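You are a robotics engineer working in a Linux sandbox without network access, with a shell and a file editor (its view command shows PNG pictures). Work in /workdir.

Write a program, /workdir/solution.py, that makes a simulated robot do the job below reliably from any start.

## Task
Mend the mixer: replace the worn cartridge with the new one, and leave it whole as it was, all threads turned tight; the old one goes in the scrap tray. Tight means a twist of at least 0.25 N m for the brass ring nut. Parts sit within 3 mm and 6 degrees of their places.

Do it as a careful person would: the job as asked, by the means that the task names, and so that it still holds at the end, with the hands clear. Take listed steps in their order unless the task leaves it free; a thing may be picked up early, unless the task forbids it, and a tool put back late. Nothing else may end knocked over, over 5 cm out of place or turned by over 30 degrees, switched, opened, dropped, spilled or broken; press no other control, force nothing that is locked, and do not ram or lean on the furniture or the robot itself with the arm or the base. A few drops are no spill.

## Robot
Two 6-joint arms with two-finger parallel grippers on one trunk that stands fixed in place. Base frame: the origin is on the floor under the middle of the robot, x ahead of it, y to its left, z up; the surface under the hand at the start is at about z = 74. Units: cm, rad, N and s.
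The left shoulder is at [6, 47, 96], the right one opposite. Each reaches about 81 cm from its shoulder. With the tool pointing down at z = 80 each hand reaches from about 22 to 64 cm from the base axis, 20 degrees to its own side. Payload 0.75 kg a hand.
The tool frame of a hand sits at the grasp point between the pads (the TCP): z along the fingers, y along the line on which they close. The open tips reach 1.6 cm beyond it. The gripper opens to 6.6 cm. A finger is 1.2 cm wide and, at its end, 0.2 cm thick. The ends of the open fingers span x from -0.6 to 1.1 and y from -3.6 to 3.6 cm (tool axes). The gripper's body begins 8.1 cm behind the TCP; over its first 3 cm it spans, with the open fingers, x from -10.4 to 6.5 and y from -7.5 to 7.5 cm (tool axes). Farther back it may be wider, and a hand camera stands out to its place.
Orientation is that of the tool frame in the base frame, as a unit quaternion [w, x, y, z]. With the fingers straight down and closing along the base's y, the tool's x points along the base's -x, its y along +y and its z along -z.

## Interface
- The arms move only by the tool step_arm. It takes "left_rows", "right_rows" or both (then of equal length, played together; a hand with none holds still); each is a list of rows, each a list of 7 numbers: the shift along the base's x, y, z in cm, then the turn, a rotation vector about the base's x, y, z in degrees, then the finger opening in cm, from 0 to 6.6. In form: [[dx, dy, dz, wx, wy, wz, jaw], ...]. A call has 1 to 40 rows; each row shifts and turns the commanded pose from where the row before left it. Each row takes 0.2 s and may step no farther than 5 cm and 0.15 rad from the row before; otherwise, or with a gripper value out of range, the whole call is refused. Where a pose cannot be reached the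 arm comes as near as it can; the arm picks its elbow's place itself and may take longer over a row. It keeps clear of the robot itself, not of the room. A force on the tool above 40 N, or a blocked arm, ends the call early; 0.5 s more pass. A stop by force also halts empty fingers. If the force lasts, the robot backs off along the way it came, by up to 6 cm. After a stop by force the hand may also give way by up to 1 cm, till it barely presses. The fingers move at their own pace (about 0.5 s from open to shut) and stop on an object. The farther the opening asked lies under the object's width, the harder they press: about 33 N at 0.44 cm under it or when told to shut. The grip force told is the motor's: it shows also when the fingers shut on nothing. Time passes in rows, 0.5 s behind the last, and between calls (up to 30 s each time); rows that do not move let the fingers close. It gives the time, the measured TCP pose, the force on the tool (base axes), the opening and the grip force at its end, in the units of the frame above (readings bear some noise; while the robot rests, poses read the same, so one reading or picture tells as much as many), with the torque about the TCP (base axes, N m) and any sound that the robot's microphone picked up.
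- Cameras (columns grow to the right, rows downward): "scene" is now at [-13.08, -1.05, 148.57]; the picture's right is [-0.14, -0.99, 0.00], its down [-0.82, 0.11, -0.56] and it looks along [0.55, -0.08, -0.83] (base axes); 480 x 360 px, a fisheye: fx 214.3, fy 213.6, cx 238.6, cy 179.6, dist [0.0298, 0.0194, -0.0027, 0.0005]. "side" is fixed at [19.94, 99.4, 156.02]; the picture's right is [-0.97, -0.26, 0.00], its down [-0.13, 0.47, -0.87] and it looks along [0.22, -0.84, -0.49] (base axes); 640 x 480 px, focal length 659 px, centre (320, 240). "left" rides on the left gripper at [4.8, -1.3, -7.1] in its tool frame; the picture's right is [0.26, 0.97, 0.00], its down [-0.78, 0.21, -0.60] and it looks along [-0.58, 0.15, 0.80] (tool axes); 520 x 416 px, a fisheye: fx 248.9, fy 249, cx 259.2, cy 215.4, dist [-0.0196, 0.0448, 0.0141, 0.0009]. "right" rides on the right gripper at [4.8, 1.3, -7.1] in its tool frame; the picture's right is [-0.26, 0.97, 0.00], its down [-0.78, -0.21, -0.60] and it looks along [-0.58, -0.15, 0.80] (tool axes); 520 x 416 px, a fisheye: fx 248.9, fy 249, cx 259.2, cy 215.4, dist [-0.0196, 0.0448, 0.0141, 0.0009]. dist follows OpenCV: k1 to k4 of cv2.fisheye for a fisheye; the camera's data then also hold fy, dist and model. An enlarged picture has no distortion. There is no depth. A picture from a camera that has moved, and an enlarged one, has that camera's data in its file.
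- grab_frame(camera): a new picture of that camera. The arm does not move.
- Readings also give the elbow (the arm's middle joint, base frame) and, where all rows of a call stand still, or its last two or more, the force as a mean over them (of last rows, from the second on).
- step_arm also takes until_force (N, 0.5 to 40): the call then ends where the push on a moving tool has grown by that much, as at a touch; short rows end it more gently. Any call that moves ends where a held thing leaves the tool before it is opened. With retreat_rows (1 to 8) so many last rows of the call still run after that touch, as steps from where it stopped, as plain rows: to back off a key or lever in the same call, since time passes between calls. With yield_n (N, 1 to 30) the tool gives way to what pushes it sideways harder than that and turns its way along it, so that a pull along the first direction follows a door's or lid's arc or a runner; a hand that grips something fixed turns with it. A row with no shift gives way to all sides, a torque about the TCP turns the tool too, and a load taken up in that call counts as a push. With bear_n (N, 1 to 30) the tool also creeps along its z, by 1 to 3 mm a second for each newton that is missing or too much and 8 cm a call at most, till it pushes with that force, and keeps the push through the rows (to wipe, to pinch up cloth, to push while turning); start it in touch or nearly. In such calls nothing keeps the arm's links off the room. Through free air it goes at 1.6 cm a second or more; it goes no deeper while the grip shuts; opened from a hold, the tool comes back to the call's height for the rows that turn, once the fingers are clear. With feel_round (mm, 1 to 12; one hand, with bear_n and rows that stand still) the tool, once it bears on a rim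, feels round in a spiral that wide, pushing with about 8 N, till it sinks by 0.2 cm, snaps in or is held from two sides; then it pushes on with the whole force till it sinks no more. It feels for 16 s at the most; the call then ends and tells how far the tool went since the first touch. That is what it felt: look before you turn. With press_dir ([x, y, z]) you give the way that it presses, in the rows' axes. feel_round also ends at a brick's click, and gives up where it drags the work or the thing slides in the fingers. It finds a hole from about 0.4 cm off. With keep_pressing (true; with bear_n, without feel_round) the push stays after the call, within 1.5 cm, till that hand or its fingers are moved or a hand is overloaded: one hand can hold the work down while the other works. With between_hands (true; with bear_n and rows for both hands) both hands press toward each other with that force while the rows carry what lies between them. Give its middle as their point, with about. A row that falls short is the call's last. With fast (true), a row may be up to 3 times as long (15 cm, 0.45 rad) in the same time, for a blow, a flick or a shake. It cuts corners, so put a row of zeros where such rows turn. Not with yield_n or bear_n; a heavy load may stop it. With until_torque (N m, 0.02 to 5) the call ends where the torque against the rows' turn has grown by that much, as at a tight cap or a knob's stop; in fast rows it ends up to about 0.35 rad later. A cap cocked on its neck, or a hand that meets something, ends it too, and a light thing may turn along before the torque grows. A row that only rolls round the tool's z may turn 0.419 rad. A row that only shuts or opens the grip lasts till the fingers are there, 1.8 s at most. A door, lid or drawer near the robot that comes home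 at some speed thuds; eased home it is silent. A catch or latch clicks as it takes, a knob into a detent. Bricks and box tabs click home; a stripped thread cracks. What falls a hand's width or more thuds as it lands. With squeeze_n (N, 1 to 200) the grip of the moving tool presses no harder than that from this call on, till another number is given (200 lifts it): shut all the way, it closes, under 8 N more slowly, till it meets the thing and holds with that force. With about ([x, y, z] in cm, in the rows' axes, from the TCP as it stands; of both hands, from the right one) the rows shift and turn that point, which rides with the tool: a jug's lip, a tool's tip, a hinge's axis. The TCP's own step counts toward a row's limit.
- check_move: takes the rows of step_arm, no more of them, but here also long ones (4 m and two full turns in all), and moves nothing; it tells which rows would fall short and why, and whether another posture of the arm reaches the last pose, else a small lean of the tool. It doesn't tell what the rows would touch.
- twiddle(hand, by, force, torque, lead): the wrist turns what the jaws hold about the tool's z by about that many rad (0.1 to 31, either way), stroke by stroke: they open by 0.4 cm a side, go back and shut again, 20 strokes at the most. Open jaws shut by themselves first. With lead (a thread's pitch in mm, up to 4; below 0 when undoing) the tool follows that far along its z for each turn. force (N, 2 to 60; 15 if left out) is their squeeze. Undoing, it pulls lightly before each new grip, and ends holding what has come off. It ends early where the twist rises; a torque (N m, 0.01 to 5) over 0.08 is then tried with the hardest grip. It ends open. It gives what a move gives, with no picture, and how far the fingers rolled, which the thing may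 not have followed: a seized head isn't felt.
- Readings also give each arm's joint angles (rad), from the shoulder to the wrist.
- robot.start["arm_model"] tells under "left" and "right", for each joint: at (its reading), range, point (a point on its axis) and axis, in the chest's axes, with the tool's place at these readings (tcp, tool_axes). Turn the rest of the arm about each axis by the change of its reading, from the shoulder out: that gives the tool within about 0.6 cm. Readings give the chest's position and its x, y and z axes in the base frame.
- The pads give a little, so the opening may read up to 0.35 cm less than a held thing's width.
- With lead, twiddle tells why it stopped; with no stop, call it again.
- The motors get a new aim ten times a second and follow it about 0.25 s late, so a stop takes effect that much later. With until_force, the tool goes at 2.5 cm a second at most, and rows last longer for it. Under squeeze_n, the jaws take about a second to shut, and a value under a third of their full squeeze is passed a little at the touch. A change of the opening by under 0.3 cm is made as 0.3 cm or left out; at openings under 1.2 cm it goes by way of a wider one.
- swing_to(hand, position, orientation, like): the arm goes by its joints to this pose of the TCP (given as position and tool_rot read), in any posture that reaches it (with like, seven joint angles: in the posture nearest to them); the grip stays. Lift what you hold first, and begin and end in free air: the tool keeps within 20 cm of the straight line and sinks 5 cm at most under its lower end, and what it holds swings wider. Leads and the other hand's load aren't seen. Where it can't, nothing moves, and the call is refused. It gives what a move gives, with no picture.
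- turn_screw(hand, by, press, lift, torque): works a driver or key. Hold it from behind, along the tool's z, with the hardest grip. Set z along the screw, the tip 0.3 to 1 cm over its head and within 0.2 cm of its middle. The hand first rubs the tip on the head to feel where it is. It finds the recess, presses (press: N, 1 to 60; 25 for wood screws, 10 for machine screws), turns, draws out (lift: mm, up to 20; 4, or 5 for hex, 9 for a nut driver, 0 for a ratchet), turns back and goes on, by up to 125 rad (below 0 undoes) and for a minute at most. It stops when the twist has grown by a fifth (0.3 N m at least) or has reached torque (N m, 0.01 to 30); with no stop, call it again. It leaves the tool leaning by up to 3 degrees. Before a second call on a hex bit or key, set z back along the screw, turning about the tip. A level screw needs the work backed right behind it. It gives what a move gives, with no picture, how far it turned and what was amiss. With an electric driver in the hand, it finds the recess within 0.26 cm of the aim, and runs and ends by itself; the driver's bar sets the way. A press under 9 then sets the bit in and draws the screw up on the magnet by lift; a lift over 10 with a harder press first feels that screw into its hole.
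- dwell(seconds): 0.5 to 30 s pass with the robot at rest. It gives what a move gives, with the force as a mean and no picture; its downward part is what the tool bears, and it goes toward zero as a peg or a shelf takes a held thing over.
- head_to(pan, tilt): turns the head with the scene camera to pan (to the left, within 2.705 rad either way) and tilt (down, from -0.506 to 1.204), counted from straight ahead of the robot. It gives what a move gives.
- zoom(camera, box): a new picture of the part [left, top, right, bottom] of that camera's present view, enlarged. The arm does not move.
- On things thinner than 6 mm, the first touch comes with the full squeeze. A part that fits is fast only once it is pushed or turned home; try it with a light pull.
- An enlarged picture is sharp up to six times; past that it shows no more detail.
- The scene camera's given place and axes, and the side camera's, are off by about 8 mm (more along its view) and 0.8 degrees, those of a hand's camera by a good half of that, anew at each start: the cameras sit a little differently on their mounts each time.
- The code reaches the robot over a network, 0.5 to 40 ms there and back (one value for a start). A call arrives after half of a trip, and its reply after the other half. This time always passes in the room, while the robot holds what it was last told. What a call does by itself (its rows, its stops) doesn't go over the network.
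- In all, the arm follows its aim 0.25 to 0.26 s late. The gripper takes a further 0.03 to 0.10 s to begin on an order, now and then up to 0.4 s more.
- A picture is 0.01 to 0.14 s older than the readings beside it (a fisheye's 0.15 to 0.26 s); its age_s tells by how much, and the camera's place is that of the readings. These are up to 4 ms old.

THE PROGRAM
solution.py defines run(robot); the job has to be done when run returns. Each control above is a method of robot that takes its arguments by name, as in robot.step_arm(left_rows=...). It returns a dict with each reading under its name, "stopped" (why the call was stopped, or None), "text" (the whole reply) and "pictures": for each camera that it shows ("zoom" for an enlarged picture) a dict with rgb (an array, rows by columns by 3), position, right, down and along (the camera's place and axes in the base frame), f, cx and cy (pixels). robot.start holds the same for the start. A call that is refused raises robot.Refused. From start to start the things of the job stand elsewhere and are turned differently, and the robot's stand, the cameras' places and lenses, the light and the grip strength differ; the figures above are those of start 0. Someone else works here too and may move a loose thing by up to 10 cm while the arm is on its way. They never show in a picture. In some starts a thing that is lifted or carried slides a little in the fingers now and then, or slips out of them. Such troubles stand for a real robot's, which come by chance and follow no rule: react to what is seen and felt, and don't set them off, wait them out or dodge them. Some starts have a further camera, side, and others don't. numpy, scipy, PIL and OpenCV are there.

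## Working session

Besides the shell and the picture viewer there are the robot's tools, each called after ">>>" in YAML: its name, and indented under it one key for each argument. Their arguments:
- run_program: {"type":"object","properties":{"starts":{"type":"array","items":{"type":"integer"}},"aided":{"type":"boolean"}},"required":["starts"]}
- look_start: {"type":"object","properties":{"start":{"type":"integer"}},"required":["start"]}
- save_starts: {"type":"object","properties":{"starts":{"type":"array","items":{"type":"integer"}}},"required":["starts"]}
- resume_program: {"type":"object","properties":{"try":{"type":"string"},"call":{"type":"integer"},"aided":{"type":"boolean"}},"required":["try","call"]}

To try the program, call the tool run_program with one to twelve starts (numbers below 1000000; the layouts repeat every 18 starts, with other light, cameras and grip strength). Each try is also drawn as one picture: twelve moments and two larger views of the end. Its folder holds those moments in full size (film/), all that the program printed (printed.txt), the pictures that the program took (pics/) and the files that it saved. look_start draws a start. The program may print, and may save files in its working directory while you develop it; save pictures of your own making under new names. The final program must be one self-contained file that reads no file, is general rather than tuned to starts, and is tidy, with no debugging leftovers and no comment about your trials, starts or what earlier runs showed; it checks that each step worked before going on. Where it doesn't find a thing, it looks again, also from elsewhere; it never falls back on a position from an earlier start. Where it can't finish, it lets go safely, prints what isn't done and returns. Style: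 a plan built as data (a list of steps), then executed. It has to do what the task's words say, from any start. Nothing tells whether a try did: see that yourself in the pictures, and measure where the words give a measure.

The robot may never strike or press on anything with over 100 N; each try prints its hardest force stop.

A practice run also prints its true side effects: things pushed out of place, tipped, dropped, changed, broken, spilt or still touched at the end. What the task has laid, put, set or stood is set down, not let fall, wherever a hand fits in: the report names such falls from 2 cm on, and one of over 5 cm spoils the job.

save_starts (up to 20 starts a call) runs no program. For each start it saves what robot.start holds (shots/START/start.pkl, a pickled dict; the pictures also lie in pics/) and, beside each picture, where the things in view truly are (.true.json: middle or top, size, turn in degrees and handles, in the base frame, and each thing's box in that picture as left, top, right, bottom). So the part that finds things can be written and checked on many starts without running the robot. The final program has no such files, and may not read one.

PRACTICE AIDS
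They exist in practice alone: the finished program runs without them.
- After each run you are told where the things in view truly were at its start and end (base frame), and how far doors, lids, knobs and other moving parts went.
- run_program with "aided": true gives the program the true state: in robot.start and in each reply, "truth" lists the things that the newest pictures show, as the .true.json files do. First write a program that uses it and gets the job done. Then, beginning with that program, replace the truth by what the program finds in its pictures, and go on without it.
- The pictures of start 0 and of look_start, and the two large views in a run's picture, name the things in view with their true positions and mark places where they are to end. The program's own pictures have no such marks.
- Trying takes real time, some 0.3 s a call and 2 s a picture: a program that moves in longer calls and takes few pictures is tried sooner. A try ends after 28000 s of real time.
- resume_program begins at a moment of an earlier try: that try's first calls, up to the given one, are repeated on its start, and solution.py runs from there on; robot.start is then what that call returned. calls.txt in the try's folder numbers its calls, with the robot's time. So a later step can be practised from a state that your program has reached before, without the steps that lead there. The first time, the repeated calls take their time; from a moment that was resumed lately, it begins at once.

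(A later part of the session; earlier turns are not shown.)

```bash
cd /workdir; cat src/a_math.py src/b_vision.py src/c_shapes.py
```

```text
import heapq
from dataclasses import dataclass, replace
from functools import lru_cache

import cv2
import numpy as np
from scipy.spatial.transform import Rotation

inv, norm = np.linalg.inv, np.linalg.norm
UP = np.array([0.0, 0.0, 1.0])
RNG = np.random.default_rng(0)


class Trouble(Exception):
    """A step did not work."""


# ---------------------------------------------------------------- geometry

def unit(v):
    return v / (norm(v, axis=-1, keepdims=True) + 1e-12)


def frame(rot=np.eye(3), at=(0, 0, 0)):
    pose = np.eye(4)
    pose[:3, :3], pose[:3, 3] = rot, at
    return pose


def turn(vector):
    return Rotation.from_rotvec(vector).as_matrix()


def turn_of(rot):
    return Rotation.from_matrix(rot).as_rotvec()


def twist(step):
    return frame(turn(step[3:]), step[:3])


def untwist(pose):
    return np.r_[pose[:3, 3], turn_of(pose[:3, :3])]


def shift(x=0.0, y=0.0, z=0.0):
    return frame(at=(x, y, z))


def spin(degrees):
    return frame(turn(UP * np.radians(degrees)))


def apply(pose, points):
    return np.asarray(points, float) @ pose[:3, :3].T + pose[:3, 3]


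def adjoint(pose):
    rot, both = pose[:3, :3], np.zeros((6, 6))
    both[:3, :3] = both[3:, 3:] = rot
    both[:3, 3:] = np.cross(pose[:3, 3], rot.T).T
    return both


def spread(cm, degrees):
    """Covariance of a pose from its deviations along and about three axes."""
    return np.diag(np.r_[np.ones(3) * cm, np.radians(np.ones(3) * degrees)] ** 2)


def carry(cov, pose):
    return adjoint(pose) @ cov @ adjoint(pose).T


def squared_up(axes):
    u, _, v = np.linalg.svd(np.array(axes, float).T)
    return u @ v


def heading(pose):
    return np.degrees(np.arctan2(pose[..., 1, 0], pose[..., 0, 0]))


def lean(pose):
    return np.degrees(np.arccos(np.clip(pose[2, 2], -1, 1)))


def wrap(degrees, period=360):
    return (degrees + period / 2) % period - period / 2


def upright(at, yaw=0.0):
    return shift(*at) @ spin(yaw)


def pitch(degrees):
    return frame(turn([0, np.radians(degrees), 0]))


def apart(one, other):
    """The distance and the angle between two poses."""
    step = untwist(inv(one) @ other)
    return norm(step[:3]), np.degrees(norm(step[3:]))


def between(poses, cm):
    """Poses along the straight lines through the given ones, without the first."""
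    for last, pose in zip(poses, poses[1:]):
        step, swing = pose[:3, 3] - last[:3, 3], turn_of(pose[:3, :3] @ last[:3, :3].T)
        count = int(max(norm(step) / cm, norm(swing) / 0.13)) + 1
        for part in np.arange(1, count + 1) / count:
            yield frame(turn(swing * part) @ last[:3, :3], last[:3, 3] + step * part)


def cheapest_way(cost, first, last):
    """The cells of a grid from first to last, going on to the next column, up or down; None if all ways are barred."""
    queue, done = [(0.0, [first])], set()
    while queue:
        total, way = heapq.heappop(queue)
        if way[-1] == last:
            return way
        if way[-1] not in done:
            done.add(way[-1])
            for on, up in ((1, 0), (1, 1), (1, -1), (0, 1), (0, -1)):
                cell = way[-1][0] + on, way[-1][1] + up
                if cell[0] <= last[0] and cost(*cell) < np.inf:
                    heapq.heappush(queue, (total + np.hypot(on, up) * cost(*cell), way + [cell]))
    return None


DOWN = frame(np.diag([-1.0, 1.0, -1.0]))     # the tool pointing down, its camera looking along x


# ---------------------------------------------------------------- pictures

class View:
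    """A picture with its lens; points are in the camera's own axes."""

    def __init__(self, picture):
        self.rgb = picture["rgb"]
        self.size = np.array(self.rgb.shape[1::-1])
        self.focal = np.array([picture["f"], picture.get("fy", picture["f"])], float)
        self.centre = np.array([picture["cx"], picture["cy"]]) - 0.5
        self.dist = picture["dist"] if picture.get("model") == "fisheye" else None
        self.told = frame(squared_up([picture[k] for k in ("right", "down", "along")]), picture["position"])
        self.pose = self.told
        self.log = cv2.GaussianBlur(np.log(self.rgb.astype(np.float32) + 25), (0, 0), 0.6)
        self.rim = np.zeros(self.rgb.shape[:2], bool)
        if self.dist is not None:
            black = cv2.erode((self.rgb.max(2) < 8).astype(np.uint8), np.ones((5, 5)))
            rows, cols = np.indices(black.shape)
            black[np.hypot(cols - self.centre[0], rows - self.centre[1]) < 0.45 * self.size[0]] = 0
            self.rim = cv2.dilate(black, np.ones((15, 15))) > 0
        self.hidden = self.rim

    def bend(self, angle):
        return angle * np.polyval(np.r_[self.dist[::-1], 1], angle * angle)

    def pixels(self, points):
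        if self.dist is None:
            return self.centre + self.focal * points[..., :2] / np.maximum(points[..., 2:], 1e-2)
        off = norm(points[..., :2], axis=-1, keepdims=True) + 1e-9
        angle = np.minimum(np.arctan2(off, points[..., 2:]), 1.6)
        return self.centre + self.focal * points[..., :2] / off * self.bend(angle)

    def rays(self, pixels):
        flat = (np.asarray(pixels, float) - self.centre) / self.focal
        if self.dist is None:
            return unit(np.concatenate([flat, np.ones_like(flat[..., :1])], -1))
        off, angles = norm(flat, axis=-1, keepdims=True) + 1e-9, np.linspace(0, 1.6, 800)
        angle = np.interp(off, np.maximum.accumulate(self.bend(angles)), angles)
        return np.concatenate([flat / off * np.sin(angle), np.cos(angle)], -1)

    def project(self, points):
        return self.pixels(apply(inv(self.pose), points))

    def on_plane(self, pixels, z):
        rays, eye = self.rays(pixels) @ self.pose[:3, :3].T, self.pose[:3, 3]
        return eye + rays * (z - eye[2]) / np.minimum(rays[..., 2:], -1e-3)

    def shows(self, pixels):
        inside = ((pixels > 2) & (pixels < self.size - 3)).all(-1)
        at = np.clip(np.round(pixels), 0, self.size - 1).astype(int)
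        return inside & ~self.hidden[at[..., 1], at[..., 0]]

    def sample(self, image, pixels):
        pixels = pixels.astype(np.float32)
        return cv2.remap(image, pixels[..., 0], pixels[..., 1], cv2.INTER_LINEAR, borderMode=cv2.BORDER_REPLICATE)

    def box(self, points, least):
        """A square of the picture round these points, at least so many pixels wide."""
        pixels = self.project(points) + 0.5
        half = np.clip(np.ptp(pixels, axis=0).max() / 2, least / 2, self.size.min() / 2)
        middle = np.clip((pixels.min(0) + pixels.max(0)) / 2, half, self.size - half)
        return [int(edge) for edge in (*middle - half, *middle + half)]

    def hide_part(self, part, pose):
        for points in part.skin(0.15):
            self.hide(apply(inv(self.pose) @ pose, points), 2)

    def hide(self, points, margin):
        """Leave out the convex outline of these points (camera's axes) from now on."""
        hull = cv2.convexHull(np.clip(self.pixels(points), -3000, 3000).round().astype(np.int32))
        mask = cv2.fillConvexPoly(np.zeros(self.hidden.shape, np.uint8), hull, 1)
        self.hidden = self.hidden | (cv2.polylines(mask, [hull], True, 1, 2 * margin) > 0)


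# ---------------------------------------------------------------- fitting outlines
# A shape is a function of the eye's place. It gives its visible edges as (points, directions, kind).
# Each edge runs counter-clockwise round its inside as the eye sees it; kind tells what the inside is.

def line(a, b, count):
    a, b = np.array(a, float), np.array(b, float)
    return a + (b - a) * (np.arange(count)[:, None] + 0.5) / count, np.tile(unit(b - a), (count, 1))


def arc(radius, z, middle, half, count):
    angle = middle + half * (2 * (np.arange(count) + 0.5) / count - 1)
    cos, sin = np.cos(angle), np.sin(angle)
    return np.c_[radius * cos, radius * sin, np.full(count, z)], np.c_[-sin, cos, 0 * cos]


def flanks(a, b, radius, eye, count):
    """The two outlines of a round bar from a to b."""
    a, b = np.array(a, float), np.array(b, float)
    along = unit(b - a)
    toward = eye - a - along * ((eye - a) @ along)
    cos = min(radius / norm(toward), 1.0)
    mid, side = radius * cos * unit(toward), radius * np.sqrt(1 - cos ** 2) * np.cross(along, unit(toward))
    return [line(a + mid + side, b + mid + side, count), line(b + mid - side, a + mid - side, count)]


def behind_bar(points, eye, a, b, radius):
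    a, b = np.array(a, float), np.array(b, float)
    along, start, way = unit(b - a), points - a, eye - points
    z, dz = start @ along, way @ along + 1e-9
    start, way = start - np.outer(z, along), way - np.outer(dz, along)
    aa, bb = (way * way).sum(1) + 1e-12, (start * way).sum(1)
    disc = bb * bb - aa * ((start * start).sum(1) - radius ** 2)
    root, ends = np.sqrt(np.maximum(disc, 0)), np.sort([-z / dz, (norm(b - a) - z) / dz], axis=0)
    first = np.maximum(np.maximum((-bb - root) / aa, ends[0]), 0)
    return (disc > 0) & (np.minimum(np.minimum((root - bb) / aa, ends[1]), 1) > first)


def unhidden(edges, eye, bars):
    left = []
    for points, directions, kind in edges:
        free = np.ones(len(points), bool)
        for bar in bars:
            free &= ~behind_bar(points, eye, *bar)
        left.append((points[free], directions[free], kind))
    return left


KINDS = {"dark": (0.33, 0.33, 0.33), "light": (-0.33, -0.33, -0.33), "blue": (0.6, 0.0, -0.6),
         "red": (-0.8, 0.8, 0.0), "brass": (-0.4, -0.5, 0.9), "grey": (0.9, 0.0, -0.9)}


def edge_strength(slopes, kind):
    if kind == "any":
        return norm(slopes, axis=-1) / 1.73
    return np.maximum(slopes @ np.array(KINDS[kind], np.float32), 0)


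def pixel_rates(view, pose, points):
    """Pixels of points, and how they move with a twist of the pose."""
    pixels, rates = view.pixels(apply(pose, points)), np.empty((len(points), 2, 6))
    for k, axis in enumerate(np.eye(3) * 1e-4):
        rates[:, :, k] = view.pixels(apply(pose, points + axis)) - pixels
        rates[:, :, k + 3] = view.pixels(apply(pose, points + np.cross(axis, points))) - pixels
    return pixels, rates * 1e4


class Probe:
    """The edge strengths across a shape's outline, up to some pixels to each side."""

    def __init__(self, view, pose, shape, reach):
        edges = [edge for edge in shape(inv(pose)[:3, 3]) if len(edge[0])]
        points, directions = (np.vstack([edge[k] for edge in edges] + [np.zeros((1, 3))]) for k in (0, 1))
        kinds = np.array([kind for some, _, kind in edges for _ in some] + [""])
        pixels, rates = pixel_rates(view, pose, points)
        along = unit(np.einsum("nij,nj->ni", rates[:, :, :3], directions))
        across = np.c_[-along[:, 1], along[:, 0]]
        steps = np.arange(-reach - 1, reach + 1.01, 0.5)
        spots = pixels[:, None] + steps[:, None] * across[:, None]
        colours = sum(view.sample(view.log, spots + k * along[:, None]) for k in range(-2, 3)) / 5
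        slopes = colours[:, 2:] - colours[:, :-2]
        strength = np.zeros(slopes.shape[:2])
        for kind in set(kinds) - {""}:
            strength[kinds == kind] = edge_strength(slopes[kinds == kind], kind)
        strength *= view.shows(spots[:, 1:-1])
        seen = view.shows(pixels) & (kinds != "")
        self.pixels, self.across, self.steps = pixels[seen], across[seen], steps[1:-1]
        self.rates, self.strength = np.einsum("ni,nik->nk", across, rates)[seen], strength[seen]
        self.peaks, mid = np.zeros_like(self.strength), self.strength[:, 1:-1]
        self.peaks[:, 1:-1] = mid * (mid >= self.strength[:, :-2]) * (mid > self.strength[:, 2:])
        self.count = int(seen.sum())


def clearness(strength, level=0.04):
    return strength ** 2 / (strength ** 2 + level ** 2)


def likely_poses(view, guess, cov, shape):
    """A few poses near the guess at which many edges of the picture lie on the outline."""
    probe = Probe(view, guess, shape, 1)
    if probe.count < 8:
        return [guess]
    play = np.sqrt(np.einsum("ni,ij,nj->n", probe.rates, cov, probe.rates))
    probe = Probe(view, guess, shape, np.clip(np.ceil(3 * np.percentile(play, 90)), 4, 70))
    values, vectors = np.linalg.eigh(cov)
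    scale = vectors * np.sqrt(np.maximum(values, 0))
    rates, clear, rows = probe.rates @ scale, clearness(probe.peaks), np.arange(probe.count)
    metric = rates.T @ rates / probe.count + 1e-9 * np.eye(6)
    trials, width = np.vstack([np.zeros(6), 1.2 * RNG.normal(size=(2500, 6))]), max(0.3 * np.median(play), 1.0)
    while True:
        half = int(6 * width)
        padded, merit = np.pad(clear, ((0, 0), (half, half))), np.zeros_like(clear)
        for k in range(2 * half + 1):
            merit = np.maximum(merit, padded[:, k:k + clear.shape[1]] * np.exp(-(k - half) ** 2 / (8 * width ** 2)))
        merit[:, [0, -1]] = 0
        stride = 1.5 * np.linalg.cholesky(inv(6 * metric / width ** 2 + 4 * np.eye(6)))
        for _ in range(4):
            at = np.clip(np.round((trials @ rates.T - probe.steps[0]) * 2).astype(int), 0, clear.shape[1] - 1)
            ranked = trials[np.argsort(0.5 * (trials ** 2).sum(1) - merit[rows, at].sum(1))[:400]]
            apart, free, best = ranked @ np.linalg.cholesky(metric), np.ones(len(ranked), bool), []
            while free.any() and len(best) < 20:
                best.append(np.argmax(free))
                free &= norm(apart - apart[best[-1]], axis=1) > width
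            best = ranked[best]
            trials = np.vstack([best, np.repeat(best, 40, 0) + RNG.normal(size=(40 * len(best), 6)) @ stride.T])
        if width <= 1.0:
            return [guess @ twist(scale @ trial) for trial in best[:4]]
        width = max(width / 2, 1.0)


class Fit:
    """A shape's pose in the camera's axes, drawn to the nearest edges of the picture."""

    def __init__(self, view, pose, guess, cov, shape):
        self.pose, self.info, self.score, self.share, self.count = pose, np.zeros((6, 6)), 0.0, 0.0, 0
        self.cov = cov
        prior = inv(cov)
        for reach in (3, 2, 2, 1.5):
            probe = Probe(view, self.pose, shape, 3)
            if probe.count < 6:
                return
            merit = clearness(probe.peaks, 0.06) * np.exp(-(probe.steps / reach) ** 2)
            rows, at = np.arange(probe.count), np.clip(merit.argmax(1), 1, len(probe.steps) - 2)
            a, b, c = (probe.strength[rows, at + k] for k in (-1, 0, 1))
            offsets = probe.steps[at] + np.clip(0.25 * (a - c) / np.minimum(a - 2 * b + c, -1e-9), -0.3, 0.3)
            clear = (merit.max(1) > 0.02) * clearness(b)
            strayed, step = untwist(inv(guess) @ self.pose), np.zeros(6)
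            for _ in range(5):
                misses = offsets - probe.rates @ step
                weighted = probe.rates.T * clear / (1 + (misses / (0.3 * reach)) ** 2) ** 2 / 0.8 ** 2
                step = np.linalg.solve(weighted @ probe.rates + prior, weighted @ offsets - prior @ strayed)
            self.pose = self.pose @ twist(step)
        self.info, self.count = weighted @ probe.rates, probe.count
        self.cov = inv(self.info + prior)
        self.pixels, self.matches = probe.pixels, clear * np.exp(-0.5 * (misses / 0.6) ** 2)
        strayed = untwist(inv(guess) @ self.pose)
        self.score, self.share = self.matches.sum() - 0.5 * strayed @ prior @ strayed, self.matches.mean()


def fit(view, guess, cov, shape):
    fits = [Fit(view, pose, guess, cov, shape) for pose in likely_poses(view, guess, cov, shape)]
    return max(fits, key=lambda one: one.score)


def pinned(view, guess, cov, points, pixels, slack):
    """The guess and its covariance, given that these points show at these pixels."""
    pose = guess
    for _ in range(5):
        seen, rates = pixel_rates(view, pose, points)
        rates = rates.reshape(-1, 6) / slack
        narrowed = inv(inv(cov) + rates.T @ rates)
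        pull = rates.T @ (pixels - seen).ravel() / slack - inv(cov) @ untwist(inv(guess) @ pose)
        pose = pose @ twist(narrowed @ pull)
    return pose, narrowed


# ---------------------------------------------------------------- the things (cm)
# The mixer's axes stand on the table under its body, x along the spout. A part's axes stand at its foot.

TABLE = 74.0
BLOCK = (4.99, 7.495, 4.43)
SPOUT = ((0, 0, 6.373), (18.5, 0, 13.094))
LEVER_ARM = ((2.3, 0, 1.8), (8.6, 0, 3.2))
DOTS = np.array([[0, -0.7, 2.53], [0, 0.7, 2.53]])
LUGS = np.array([[-1.68, 0, 2.9], [1.68, 0, 2.9]])
PITCH = 0.15
THREAD = 3 * PITCH      # how far the ring nut rises till it is free
TRAY_FLOOR = 0.4
BLUE, RED, YELLOW, LIGHT = np.array([[-1, 0, 1], [1, -1.6, 0.6], [-0.3, 1.3, -1], [0.33, 0.33, 0.33]], np.float32)


def ring(radius, z, count, kind="any"):
    return *arc(radius, z, 0, np.pi, count), kind


def near_rim(radius, z, eye, count, kind="any"):
    return *arc(radius, z, np.arctan2(eye[1], eye[0]), 1.4, count), kind


def walls(radius, low, high, eye, count):
    return [(*flank, "any") for flank in flanks((0, 0, low), (0, 0, high), radius, eye, count)]


def rim_bars(x, y, z, radius):
    corners = [(x, -y, z), (x, y, z), (-x, y, z), (-x, -y, z)]
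    return [(corners[k], corners[(k + 1) % 4], radius) for k in range(4)]


def oblong(x, y, z, counts):
    return [(*line(a, b, counts[k % 2]), "any") for k, (a, b, _) in enumerate(rim_bars(x, y, z, 0))]


def post(radius, low, high):
    return (0, 0, low), (0, 0, high), radius


def mixer_edges(eye):
    a, b = np.array(SPOUT)
    return [*oblong(*BLOCK, (26, 18)), near_rim(2.911, 4.96, eye, 24, "light"), *walls(2.6, 5.5, 11, eye, 10),
            *[(*flank, "any") for flank in flanks(a + 0.19 * (b - a), a + 0.84 * (b - a), 1.091, eye, 24)],
            ring(2.6, 11.2, 48), near_rim(1.845, 11.2, eye, 16), *walls(1.845, 11.4, 13, eye, 4),
            ring(1.845, 13.2, 36), ring(1.639, 13.2, 36)]


def cartridge_edges(eye):
    edges = [near_rim(1.5, 0.1, eye, 20), *walls(1.5, 0.2, 3.3, eye, 12), ring(1.5, 3.43, 32), ring(1.418, 3.595, 32),
             near_rim(1.05, 3.595, eye, 12), *walls(1.05, 3.9, 4.8, eye, 4), ring(1.05, 4.883, 28), ring(0.95, 5.0, 28),
             *oblong(0.441, 0.441, 6.745, (7, 7))]
    edges += [edge for edge in oblong(0.46, 0.46, 5.03, (7, 7)) if (eye - edge[0][0]) @ np.cross(edge[1][0], UP) > 0]
    for x in (1, -1):
        edges.append((*line((1.81 * x, -0.16, 3.27), (1.81 * x, 0.16, 3.27), 3), "any"))
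        for y in (1, -1):
            edges += [(*line(a, b, count), "any") for a, b, count in (
                ((0.436 * x, 0.436 * y, 5.1), (0.436 * x, 0.436 * y, 6.6), 6),
                ((1.53 * x, 0.205 * y, 3.27), (1.78 * x, 0.205 * y, 3.27), 2),
                ((1.81 * x, 0.205 * y, 3.22), (1.81 * x, 0.205 * y, 2.44), 3))]
    return edges


def nut_edges(eye):
    return [ring(2.155, 1.99, 48), ring(2.215, 1.92, 48), ring(1.107, 1.99, 40), near_rim(2.19, 0, eye, 20)]


def dome_edges(eye):
    return [ring(1.132, 4.0, 50), near_rim(2.604, 3.134, eye, 30), near_rim(2.6, 0.05, eye, 20),
            *walls(2.6, 0.2, 3.0, eye, 6)]


def lever_edges(eye):
    edges = [ring(2.096, 2.3, 48), ring(1.9, 2.505, 40), near_rim(2.096, 0, eye, 20), *walls(2.096, 0.2, 2.1, eye, 5)]
    for dot, kind in zip(DOTS, ("red", "blue")):
        points, directions, _ = ring(0.297, 0, 14)
        edges.append((points + dot, directions, kind))
    return edges


def tray_edges(eye):
    edges = []
    for points, directions, _ in oblong(5.4, 4.4, 0, (20, 24)):
        far = (eye - points[0]) @ np.cross(directions[0], UP) < 0
        edges.append((points[2:-2] + UP * (2.4 if far else 0.1), directions[2:-2], "red"))
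    return edges


@dataclass(eq=False)
class Part:
    name: str
    edges: object           # its outline, as a function of the eye's place
    bars: list              # round bars that fill it
    home: float = 0.0       # height of its foot in the whole mixer
    meets: float = 0.0      # height above home at which it first meets the mixer
    play: float = 0.0       # how far off the axis it may be there
    top: float = 0.0        # height above the foot at which it is pressed home
    grip: float = 0.0       # height above the foot at which the hand takes it
    width: float = 0.0      # its width there
    period: int = 0         # degrees after which it is the same again; 0 if it is round
    yaws: tuple = (0,)      # turns to try in looking for it
    patch: tuple = ()       # its colour: a tint, least and most excess over the table's, height, outer and inner radius

    def shape(self, eye):
        return unhidden(self.edges(eye), eye, self.bars)

    def skin(self, wider=0.0):
        """Points on the surface of each of its bars."""
        skins = []
        for a, b, radius in self.bars:
            a, b = np.array(a, float), np.array(b, float)
            side = unit(np.cross(b - a, [0.3, 1, 0]))
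            rim = ring(radius + wider, 0, 4 + int(4 * radius))[0][:, :2] @ [side, np.cross(unit(b - a), side)]
            skins.append((np.linspace(a, b, int(norm(b - a) / 1.8) + 2)[:, None] + rim).reshape(-1, 3))
        return skins


MIXER = Part("mixer", mixer_edges, [post(2.55, 4.5, 11.15), post(1.8, 11.15, 13.1), (*SPOUT, 1.05),
                                    *rim_bars(4.6, 7.1, 3.9, 0.4), ((0, -10, 0), (0, 10, 0), 1.0)])
NEW = Part("new cartridge", cartridge_edges, [post(1.47, 0, 3.4), post(1.0, 3.4, 4.85), post(0.5, 4.85, 6.7)],
           home=10.2, meets=3.0, play=0.09, grip=5.5, width=2.1, period=180, yaws=(0, 45), patch=(BLUE, 0.65, 3, 3.0, 1.3, -1))
WORN = replace(NEW, name="worn cartridge", patch=(BLUE, 0.12, 0.65, 3.0, 1.3, -1))
NUT = Part("ring nut", nut_edges, [post(2.13, 0, 1.88)],
           home=12.2, meets=2.6, play=0.15, grip=2.05, width=4.45, patch=(YELLOW, 0.2, 3, 1.9, 2.1, 1.2))
DOME = Part("dome cover", dome_edges, [post(2.55, -0.05, 3.0), post(1.9, 3.0, 3.6)],
            home=11.2, meets=3.0, play=0.1, top=4.0, grip=2.2, width=5.2, patch=(BLUE, 0.15, 0.65, 3.8, 2.1, 1.2))
LEVER = Part("lever", lever_edges, [post(2.04, 0, 2.25), (*LEVER_ARM, 0.9)],
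             home=15.57, meets=1.4, play=0.08, top=2.5, grip=2.0, width=4.2, period=360)
TRAY = Part("scrap tray", tray_edges, rim_bars(5.1, 4.1, 2.0, 0.25),
            period=180, yaws=(0, 45, 90, 135), patch=(RED, 0.3, 3, 1.2, 5.0, -1))


def mixer_shape(heights, doubtful=None):
    """The mixer with parts at these heights. A cartridge has play in it, so its own edges are left out."""
    bars = MIXER.bars[:3] + [(a + UP * z, b + UP * z, r) for part, z in heights.items() for a, b, r in part.bars]

    def shape(eye):
        edges = mixer_edges(eye)
        for part, z in heights.items():
            if part not in (WORN, NEW, doubtful):
                edges += [(points + UP * z, *rest) for points, *rest in part.edges(eye - UP * z)]
        return unhidden(edges, eye, bars)
    return shape


def seated_shape(part):
    """What shows of a part in the mixer."""
    bars = [(a - UP * part.home, b - UP * part.home, radius) for a, b, radius in MIXER.bars[:2]]
    return lambda eye: unhidden(part.shape(eye), eye, bars)


def finger_shape(gap):
    edges = []
    for side in (1, -1):
        near, far = np.array([0.861, side * gap / 2, 1.6]), np.array([-0.101, side * gap / 2, 1.6])
        outer = near + [0, side * 0.234, 0]
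        out, back = np.array([0.208, side * 0.413, -1]), np.array([-0.356, side * 0.098, -1])
        for points, directions in (line(outer + 0.15 * out, outer + 2.2 * out, 14),
                                   line(far + 5 * back, far + 0.2 * back, 20),
                                   line(0.85 * far + 0.15 * near, 0.15 * far + 0.85 * near, 6)):
            edges.append((points, -side * directions, "dark"))
    return lambda eye: edges


def finger_hulls(gap):
    wedge = np.array([[0.86, 0, 1.6], [-0.1, 0, 1.6], [0.86, 0.24, 1.6], [-0.1, 0.24, 1.6], [-3.2, 0.85, -7],
                      [1.9, 0.5, -3.4], [1.9, 2.3, -3.4], [1.9, 2.4, -7]])
    knuckle = np.array([[x, y, z] for x, z in ((1.6, -2.5), (2.6, -3.2), (3.1, -4.3), (2.8, -6.3), (0, -6.3))
                        for y in (0.5, 2.5)])
    for side in (1, -1):
        for part in (wedge, knuckle):
            part = (part + [0, gap / 2, 0]) * [1, side, 1]
            yield np.vstack([part * k + part[:, None] * (1 - k) for k in (0, 0.25, 0.5)]).reshape(-1, 3)
```

```bash
cd /workdir; cat src/cc_find.py src/d_arm.py
```

```text
# ---------------------------------------------------------------- finding things by their colour

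class Chart:
    """A picture laid flat on a level plane, as a square of cells."""

    def __init__(self, view, middle, half, cell):
        steps, self.cell = np.arange(-half, half + cell / 2, cell), cell
        self.points = np.stack(np.meshgrid(steps, steps, [0.0], indexing="ij"), -1)[:, :, 0] + middle
        pixels = view.project(self.points)
        self.seen, self.log = view.shows(pixels), view.sample(view.log, pixels)

    def disc(self, outer, inner=-1.0):
        steps = np.arange(-int(outer / self.cell), int(outer / self.cell) + 1) * self.cell
        off = np.hypot(*np.meshgrid(steps, steps))
        return ((off <= outer) & (off >= inner)).astype(np.uint8)

    def mean(self, tint, outer, inner=-1.0):
        """A tint's mean over a disc or ring round each cell; not a number where little of that is seen."""
        kernel, seen = self.disc(outer, inner).astype(np.float32), self.seen.astype(np.float32)
        total, share = (cv2.filter2D(a, -1, kernel / kernel.sum()) for a in (self.log @ tint * seen, seen))
        return np.where(share > 0.45, total / np.maximum(share, 0.45), np.nan)

    def peaks(self, merit, least, apart, count):
        merit, found = np.nan_to_num(merit, nan=-9), []
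        while len(found) < count and merit.max() > least:
            at = np.unravel_index(merit.argmax(), merit.shape)
            found.append((merit[at], self.points[at]))
            merit[norm(self.points - self.points[at], axis=-1) < apart] = -9
        return found

    def patches(self, mask, thinnest):
        """The joined areas of a mask, without what is thinner than so many cm; the largest first."""
        mask = cv2.morphologyEx((mask & self.seen).astype(np.uint8), cv2.MORPH_OPEN, self.disc(thinnest / 2))
        count, labels = cv2.connectedComponents(mask)
        return sorted((labels == k for k in range(1, count)), key=lambda patch: -patch.sum())


def lever_guesses(view, middle, half):
    """Poses of a lever standing at the height of middle, by its red and its blue dot."""
    chart = Chart(view, middle + UP * DOTS[0, 2], half, 0.1)
    dull = np.nanpercentile(chart.mean(LIGHT, 1.0), 70) - chart.mean(LIGHT, 0.9, 0.45)
    red, blue = (np.minimum(chart.mean(tint, 0.25) - chart.mean(tint, 0.9, 0.45), dull + 0.1) for tint in (RED, BLUE))
    pairs = [(one * other, a, b) for one, a in chart.peaks(red, 0.12, 0.7, 25)
             for other, b in chart.peaks(np.where(abs(norm(chart.points - a, axis=-1) - 1.42) < 0.3, blue, 0), 0.12, 1, 1)]
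    return [upright((a + b) / 2 - UP * DOTS[0, 2], np.degrees(np.arctan2(*(b - a)[1::-1])) - 90)
            for _, a, b in sorted(pairs, key=lambda pair: -pair[0])[:3]]


def guesses(view, part, middle, half):
    """Poses on the table at which a part's colours show, within half cm of middle."""
    if part is LEVER:
        return lever_guesses(view, middle, half)
    tint, least, most, height, outer, inner = part.patch
    chart = Chart(view, middle + UP * height, half, max(outer / 12, half / 100, 0.2))
    merit = chart.mean(tint, outer, inner)
    if np.isnan(merit).all():
        return []
    merit = np.minimum(merit - np.nanmedian(merit), np.fmin(merit - chart.mean(tint, outer + 4, outer + 1.5) + 0.1, 9))
    return [upright(at - UP * height) for level, at in chart.peaks(merit, least, 2 * outer + 1, 10) if level < most]


def closer(camera, view, part, rough, shape=None):
    """A part's fit in an enlarged picture, after a rough one in the view."""
    pose = view.pose @ rough.pose
    close = camera.enlarge(apply(pose, np.vstack(part.skin(0.7))))
    guess, cov = inv(close.pose) @ pose, 6 * rough.cov + spread(0.04, (0.4, 0.4, 4 if part.period else 0.1))
    found = fit(close, guess, cov, shape or part.shape)
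    found.share = (found.share + rough.share) / 2
    return close, found


def lugs_sorted_out(view, found):
    """A cartridge's fit or the one a quarter turn on, whichever has the lugs right."""
    def merit(one):
        return one.score + 5 * np.mean(view.sample(view.log, view.pixels(apply(one.pose, LUGS))[None]) @ BLUE)
    cov, turned = spread(0.05, 1.0), found.pose @ spin(90)
    return max((Fit(view, pose, pose, cov, NEW.shape) for pose in (found.pose, turned)), key=merit)


def stood(view, pose):
    """A pose in the camera's axes, slid along the line of sight and set upright on the table."""
    return upright(view.on_plane(view.pixels(pose[:3, 3]), TABLE), heading(view.pose @ pose))


def nearest_border(view, start, way, swing, stretch, tint):
    """The nearest long straight edge on the table at which a tint jumps, going from a point roughly a given way.

    It is looked for within stretch to the sides. The result stands on it, with x pointing on.
    """
    out, found = np.arange(5, 46, 0.3), []
    grid = np.stack(np.meshgrid(out, np.arange(*stretch), [0.0], indexing="ij"), -1)[:, :, 0]
    for angle in way + np.arange(-swing, swing + 0.1, 1.0):
        pixels = view.project(apply(upright(start, angle), grid))
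        values = view.sample(view.log, pixels) @ tint
        jump = (values[4:] - values[:-4]) * view.shows(pixels[2:-2])
        level = np.percentile(np.lib.stride_tricks.sliding_window_view(jump, 26, axis=1), 25, axis=-1).max(1)
        found += [(out[k + 2], np.clip(jump[k], 0, 2).mean(), angle) for k in np.flatnonzero(level > 1)]
    if not found:
        return None
    off, _, angle = max((one for one in found if one[0] < min(found)[0] + 2), key=lambda one: one[1])
    return upright(start, angle) @ shift(off)


class Head:
    """The scene camera, turned to the table."""

    def __init__(self, robot):
        self.robot = robot
        robot.head_to(pan=0, tilt=0.95)
        robot.dwell(seconds=0.6)
        self.wide = View(robot.grab_frame(camera="scene")["pictures"]["scene"])

    def enlarge(self, points):
        return View(self.robot.zoom(camera="scene", box=self.wide.box(points, 60))["pictures"]["zoom"])

    def look(self, middle, half):
        return self.enlarge(middle + half * np.array([[x, y, 0] for x in (-1, 1) for y in (-1, 0, 1)]))


# ---------------------------------------------------------------- the arms

JOINTS = [0, 1, 3, 4, 5, 6]
PLAY = np.radians([0.4, 1.9, 0.6, 0.4, 0.6, 0.4])      # each joint's dead band from friction
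OPEN = 6.6
TIPS = 1.6                                             # the fingers' ends, along the tool's z
PAD = 0.25                                             # the pads' middle, along the tool's x


class Arm:
    """One arm, moved by the true pose of its tool.

    The joints' zero errors, the base's error and the camera's seat are learnt from pictures (a Kalman filter).
    """

    def __init__(self, robot, name):
        start, self.robot, self.name = robot.start, robot, name
        model, chest = start["arm_model"][name], np.array(start["chest position"])
        chest = frame(squared_up(start["chest axes"]), chest)
        self.zero, self.limits = np.array(model["at"])[JOINTS], np.array(model["range"])[JOINTS]
        self.points = apply(chest, np.array(model["point"])[JOINTS])
        self.axes = unit(np.array(model["axis"])[JOINTS]) @ chest[:3, :3].T
        self.tool = chest @ frame(squared_up(model["tool_axes"]), model["tcp"])
        self.snapped = False
        self.note(start)
        self.seat = inv(self.read) @ View(start["pictures"][name]).told
        self.aim, self.slack, self.jaw = self.read, PLAY / 2, OPEN
        self.held, self.hold, self.strain, self.wide = None, None, 0.0, None
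        self.side = np.sign(self.points[0, 1])
        self.parking = upright((27, 44 * self.side, 106)) @ DOWN
        self.anchor, self.errors, self.learnt_at = np.eye(4), np.zeros(18), self.joints
        self.stretch = norm(self.wrist(self.forward(np.radians([0, 0, 26, 0, 0, 0]))[0]))
        self.cov = np.diag(np.r_[np.radians([2.5, 2, 2.5, 5, 3.5, 4]) ** 2,
                                 np.diag(spread((1.2, 1.2, 0.5), (0.2, 0.2, 2.0))), np.diag(spread(0.55, 0.35))])

    # -- kinematics

    def forward(self, joints):
        pose, points, axes = np.eye(4), [], []
        for angle, point, axis in zip(joints - self.zero, self.points, self.axes):
            points.append(apply(pose, point))
            axes.append(pose[:3, :3] @ axis)
            rot = turn(axis * angle)
            pose = pose @ frame(rot, point - rot @ point)
        pose, axes = pose @ self.tool, np.array(axes)
        return pose, np.r_[np.cross(axes, pose[:3, 3] - np.array(points)).T, axes.T]

    def inverse(self, goal, joints):
        """Joint angles for a pose, near the given ones; None if there are none."""
        for _ in range(60):
            pose, rates = self.forward(joints)
            miss = np.r_[goal[:3, 3] - pose[:3, 3], turn_of(goal[:3, :3] @ pose[:3, :3].T)]
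            if abs(miss).max() < 1e-5:
                return joints
            step = np.linalg.lstsq(rates, miss, rcond=1e-7)[0]
            joints = joints + step * min(1.0, 0.35 / abs(step).max())
            joints[2] = max(joints[2], 0.05)
        return None

    def base(self, errors):
        return self.anchor @ twist(errors[6:12]) @ inv(self.anchor)

    def true_pose(self, joints, errors=None):
        errors = self.errors if errors is None else errors
        return self.base(errors) @ self.forward(joints + errors[:6])[0]

    def joints_for(self, pose, near=None):
        joints = self.inverse(inv(self.base(self.errors)) @ pose, (self.joints if near is None else near) + self.errors[:6])
        return None if joints is None else joints - self.errors[:6]

    def wrist(self, poses):
        """Where the wrist is from the shoulder, for poses of the tool."""
        wrist = inv(self.tool) @ np.r_[self.points[4], 1]
        return (inv(self.base(self.errors)) @ poses @ wrist)[..., :3] - self.points[1]

    def spare(self, poses):
        """How many cm farther the arm could reach, with the elbow still bent and the shoulder off its stop."""
        wrist, (upper, fore) = self.wrist(poses), np.diff(self.points[[1, 2, 4]], axis=0)
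        slope = np.arcsin(unit(upper)[2]) + self.zero[1] - self.limits[1, 1] + np.radians(4)
        out, up = norm(wrist[..., :2], axis=-1) - norm(upper) * np.cos(slope), wrist[..., 2] - norm(upper) * np.sin(slope)
        return np.minimum(self.stretch - norm(wrist, axis=-1), np.where(up < 0, norm(fore) - np.hypot(out, up), 9))

    def bearing(self, poses):
        wrist = self.wrist(poses)
        return np.degrees(np.arctan2(wrist[..., 1], wrist[..., 0]))

    def askew(self, poses):
        """The hand's turn about the vertical, from the middle of the wrist's range."""
        return wrap(heading(poses @ DOWN) - self.bearing(poses))

    def facing(self, at, askew=0.0, tilt=0.0):
        """The tool at a point, tilted away from the shoulder and then turned."""
        return upright(at, self.bearing(upright(at) @ DOWN) + askew) @ pitch(-tilt) @ DOWN

    def within_reach(self, pose):
        for _ in range(80):
            if self.spare(pose) > 0:
                break
            pose = shift(*-0.5 * unit(self.wrist(pose)[:2])) @ pose
        return pose

    def eye(self, errors=None):
        """The camera's pose in the tool's axes."""
        return self.seat @ twist((self.errors if errors is None else errors)[12:])

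    @property
    def pose(self):
        return self.true_pose(self.joints)

    def note(self, reply):
        w, x, y, z = reply[self.name + "_tool_rot"]
        self.read = frame(Rotation.from_quat([x, y, z, w]).as_matrix(), reply[self.name + "_position"])
        rough = np.array(reply[self.name + "_joint angles"])[JOINTS]
        joints = self.inverse(self.read, rough)
        self.joints = rough if joints is None or abs(joints - rough).max() > 0.03 else joints
        self.gap, self.push = reply[self.name + "_finger_gap"], reply[self.name + "_ft_force"][2]
        self.twist = reply[self.name + "_wrist_torque"][2]
        self.snapped |= "snap" in reply["text"]

    # -- learning from pictures

    def rates(self, pose_of):
        """How a pose that depends on the errors moves with them, as a twist in its own axes."""
        back = inv(pose_of(self.errors))
        return np.array([untwist(back @ pose_of(self.errors + step)) for step in 1e-5 * np.eye(18)]).T * 1e5

    def learn(self, pose_of, found, loose=spread(0.015, 0.06)):
        """Take in a fit of something whose pose in the camera's axes is pose_of(errors), give or take loose."""
        noise, before = inv(found.info + inv(spread(30.0, 200.0))) + loose, self.errors
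        for _ in range(3):
            rates = self.rates(pose_of)
            gain = self.cov @ rates.T @ inv(rates @ self.cov @ rates.T + noise)
            miss = untwist(inv(pose_of(self.errors)) @ found.pose) + rates @ (self.errors - before)
            self.errors = before + gain @ miss
        kept = np.eye(18) - gain @ rates
        self.cov = kept @ self.cov @ kept.T + gain @ noise @ gain.T

    def look(self):
        """A picture from the hand, once that is at rest."""
        for _ in range(4):
            before = self.read
            self.note(self.robot.dwell(seconds=0.6))
            if norm((self.read - before)[:3, 3]) < 0.035:
                break
        self.check_hold()
        moved = abs(self.joints - self.learnt_at)[:5].sum()
        self.cov[:6, :6] += np.diag(np.radians([0.1, 0.2, 0.25, 0.3, 0.3, 0.3]) ** 2) * (0.03 + min(moved, 1.0))
        self.learnt_at = self.joints
        self.wide = self.placed(View(self.robot.grab_frame(camera=self.name)["pictures"][self.name]))
        return self.wide

    def enlarge(self, points):
        view = View(self.robot.zoom(camera=self.name, box=self.wide.box(points, 80))["pictures"]["zoom"])
        return self.placed(view, inv(self.wide.told) @ view.told)

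    def placed(self, view, swivel=np.eye(4)):
        """The view with its true pose, and with the fingers left out."""
        view.swivel, view.hidden = swivel, view.rim
        view.pose = self.camera(view, self.errors)
        for hull in finger_hulls(self.gap):
            view.hide(apply(inv(self.eye() @ swivel), hull), 3)
        return view

    def camera(self, view, errors):
        return self.true_pose(self.joints, errors) @ self.eye(errors) @ view.swivel

    def learn_seat(self, view):
        """Learn from the fingers how the camera sits on the hand."""
        def pose_of(errors):
            return inv(self.eye(errors))
        rates, view.hidden = self.rates(pose_of), view.rim
        found = fit(view, pose_of(self.errors), rates @ self.cov @ rates.T + spread(0.02, 0.05), finger_shape(self.gap))
        if found.share > 0.55:
            self.learn(pose_of, found)
        self.placed(view)
        return found.share > 0.55

    def doubt(self, view, pose):
        """The covariance of a known pose as the camera sees it."""
        rates = self.rates(lambda errors: inv(self.camera(view, errors)) @ pose)
        return 2 * rates @ self.cov @ rates.T

    def learn_place(self, view, mixer, shape, dots=None):
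        """Learn from the mixer where the hand is; dots are the pixels of the lever's dots."""
        guess, cov = inv(view.pose) @ mixer, self.doubt(view, mixer) + spread(0.04, 0.15)
        if dots is not None:
            guess, cov = pinned(view, guess, cov, DOTS + UP * LEVER.home, dots, 1.0)
        found = fit(view, guess, cov, shape)
        good = found.score > 25 and found.share > 0.35
        if good:
            self.learn(lambda errors: inv(self.camera(view, errors)) @ mixer, found)
            view.pose = self.camera(view, self.errors)
        return good

    def learn_level(self, view, found):
        """Learn from a thing that stands on the table how high the hand is and how it leans."""
        pose = stood(view, found.pose)
        self.learn(lambda errors: inv(self.camera(view, errors)) @ pose, found, spread((20, 20, 0.1), (0.6, 0.6, 90)))
        view.pose = self.camera(view, self.errors)

    def measure_hold(self, view):
        """See where the held part sits in the fingers."""
        part, play = self.held, spread((0.25, 0.25, 0.25), (3, 3, 5 if self.held.period else 0.1))
        self.placed(view)
        rough = fit(view, inv(self.eye()) @ self.hold, carry(play, shift(z=part.grip)), part.shape)
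        close, found = closer(self, view, part, rough)
        if found.share < 0.3:
            raise Trouble("the %s is not seen in the hand as it should be" % part.name)
        self.hold = self.eye() @ close.swivel @ found.pose

    def check_hold(self):
        if self.held and self.gap < self.held.width - 0.7:
            part, self.held = self.held, None
            raise Trouble("the %s slipped out of the hand" % part.name)

    # -- moving

    def play(self, rows, **options):
        """One step_arm call; the aim and the slack in the joints are kept track of."""
        before, aim = self.joints, self.aim
        rows = [[float(v) for v in row] for row in rows]
        reply = self.robot.step_arm(**{self.name + "_rows": rows}, **options)
        self.note(reply)
        self.jaw = rows[-1][6]
        halted = reply["stopped"] or "out of reach" in reply["text"]
        if halted:
            self.aim, self.slack, self.strain = self.read, PLAY / 2, 0.0
        self.check_hold()
        if halted and options:
            return reply
        if halted:
            raise Trouble("the %s arm was stopped: %s" % (self.name, reply["stopped"] or "out of reach"))
        for row in rows:
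            self.aim = frame(turn(np.radians(row[3:6])) @ self.aim[:3, :3], self.aim[:3, 3] + row[:3])
        old, new = self.inverse(aim, before), self.inverse(self.aim, self.joints)
        if old is not None and new is not None:
            self.slack = np.clip(self.slack + new - old - (self.joints - before), 0, PLAY)
        return reply

    def rows_to(self, aims, pace, jaw=None, last=None):
        rows, last = [], self.aim if last is None else last
        for aim in aims:
            step, swing = aim[:3, 3] - last[:3, 3], np.degrees(turn_of(aim[:3, :3] @ last[:3, :3].T))
            count = int(max(norm(step) / pace, norm(swing) / 8.4)) + 1
            rows += [[*step / count, *swing / count, self.jaw if jaw is None else jaw]] * count
            last = aim
        return rows

    def aim_for(self, joints, way):
        """The aim that brings the joints to these angles, coming the given way."""
        lag = self.inverse(self.aim, self.joints)
        lag = np.zeros(6) if lag is None else lag - self.joints
        wanted = np.where(way > 0, PLAY, 0)
        return self.forward(joints + lag + (wanted - self.slack) * np.clip(abs(way) / 0.0015 - 0.4, 0, 0.9))[0]

    def joints_along(self, poses):
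        path = [self.joints]
        for pose in poses:
            path.append(self.joints_for(pose, path[-1]))
            if path[-1] is None:
                raise Trouble("a pose is out of the %s arm's reach" % self.name)
        return path

    def go(self, *poses, pace=2.5, jaw=None):
        """Move through true poses, along straight lines."""
        path = self.joints_along(between([self.pose, *poses], 0.9 * max(pace, 2.5)))
        rows = self.rows_to([self.aim_for(b, b - a) for a, b in zip(path, path[1:])], pace, jaw)
        self.strain = 0.0
        for first in range(0, len(rows), 40):
            self.play(rows[first:first + 40])

    def settle(self, pose, tip=0.0, within=0.04, tries=7):
        """Bring the tool finely down to a true pose; tip is how far along the tool the point lies that counts.

        The joints stick and slip at a crawl, so the same brisk way down is repeated with a better aim.
        """
        _, goal, top = self.joints_along([pose, shift(z=2.6) @ pose])
        way = np.copysign(np.maximum(abs(goal - top), 1.6 * PLAY), goal - top)
        way[1:3] = abs(way[1:3])        # shoulder and elbow both come from above
        self.go(self.true_pose(goal - way))
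        aim = self.inverse(self.aim_for(goal, way), goal)
        for done in range(tries):
            top, end = self.forward(aim - way - np.copysign(PLAY, way))[0], self.forward(aim)[0]
            self.play(self.rows_to([top], 1.5) + [[0] * 6 + [self.jaw]] + self.rows_to([end], 0.9, last=top))
            if self.is_at(pose, tip, within):
                return
            aim = aim + (goal - self.joints) * (0.9 if done < 2 else 0.6)

    def is_at(self, pose, tip, within):
        miss = (self.pose - pose) @ [0, 0, tip, 1]
        return norm(miss[:2]) < within and abs(miss[2]) < 0.25 and apart(self.pose, pose)[1] < 0.4 + 8 * within

    def lower(self, cm):
        """Go straight on down; what the tool falls short of that is kept as strain."""
        before, aim, count = self.pose, self.inverse(self.aim, self.joints), int(abs(cm) / 0.6) + 1
        now, *path = self.joints_along(shift(z=-cm * k / count) @ before for k in range(1, count + 1))
        self.play(self.rows_to([self.forward(aim + joints - now)[0] for joints in path], 5))
        self.strain += cm - (before - self.pose)[2, 3]

    def over(self, pose):
        return (self.pose - pose)[2, 3]

    def lower_to(self, pose, beyond=0.0):
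        self.lower(self.over(pose) - self.strain + beyond)

    def sink(self, pose, step=0.5):
        """Go on down to a pose, step by step, unless something is in the way. True if the tool gets there."""
        light = max(self.push, 4.0) + 4.5
        while self.over(pose) > 0.2 and self.strain < 0.6 and self.push < light:
            self.lower(min(self.over(pose) + 0.1, step))
            step = 0.5
        return self.over(pose) <= 0.2

    def bear_down(self, pose, most):
        """Push on down till a snap is heard, the push has grown to most or the tool has passed a pose."""
        while not self.snapped and self.push < most and self.strain < 4 and self.over(pose) > 0:
            self.lower(0.4)

    def ease(self):
        if self.strain > 0.3:
            self.lower(-self.strain)

    def roll(self, degrees, pace=8, **options):
        """Turn the downward tool about the pads' middle, counter-clockwise as seen from above."""
        count = int(abs(degrees) / pace) + 1
        aims = [self.aim @ shift(PAD) @ spin(-degrees * k / count) @ shift(-PAD) for k in range(1, count + 1)]
        return self.play(self.rows_to(aims, 5), **options)

    def roll_round(self, centre, askew):
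        """Roll the open hand to a turn, with the pads' middle at centre.

        Rolling shakes the joints loose, so that the hand sinks; the aim makes up for that.
        """
        for swing in (0, 35, 35, 35):
            if swing:
                self.roll(-np.sign(askew) * swing)
            self.roll(askew - self.askew(self.pose))
            miss = centre - apply(self.pose, (PAD, 0, 0))
            self.play([[*0.8 * miss, 0, 0, 0, self.jaw]])
            if norm(miss[:2]) < 0.25 and abs(miss[2]) < 0.4:
                return

    def grip(self, jaw):
        if jaw > 0:
            self.held = None
        self.play([[0] * 6 + [jaw]] * 2)

    def shut_on(self, part):
        self.grip(0)
        if not -0.45 < self.gap - part.width < 0.25:
            raise Trouble("the fingers did not close on the %s" % part.name)
```

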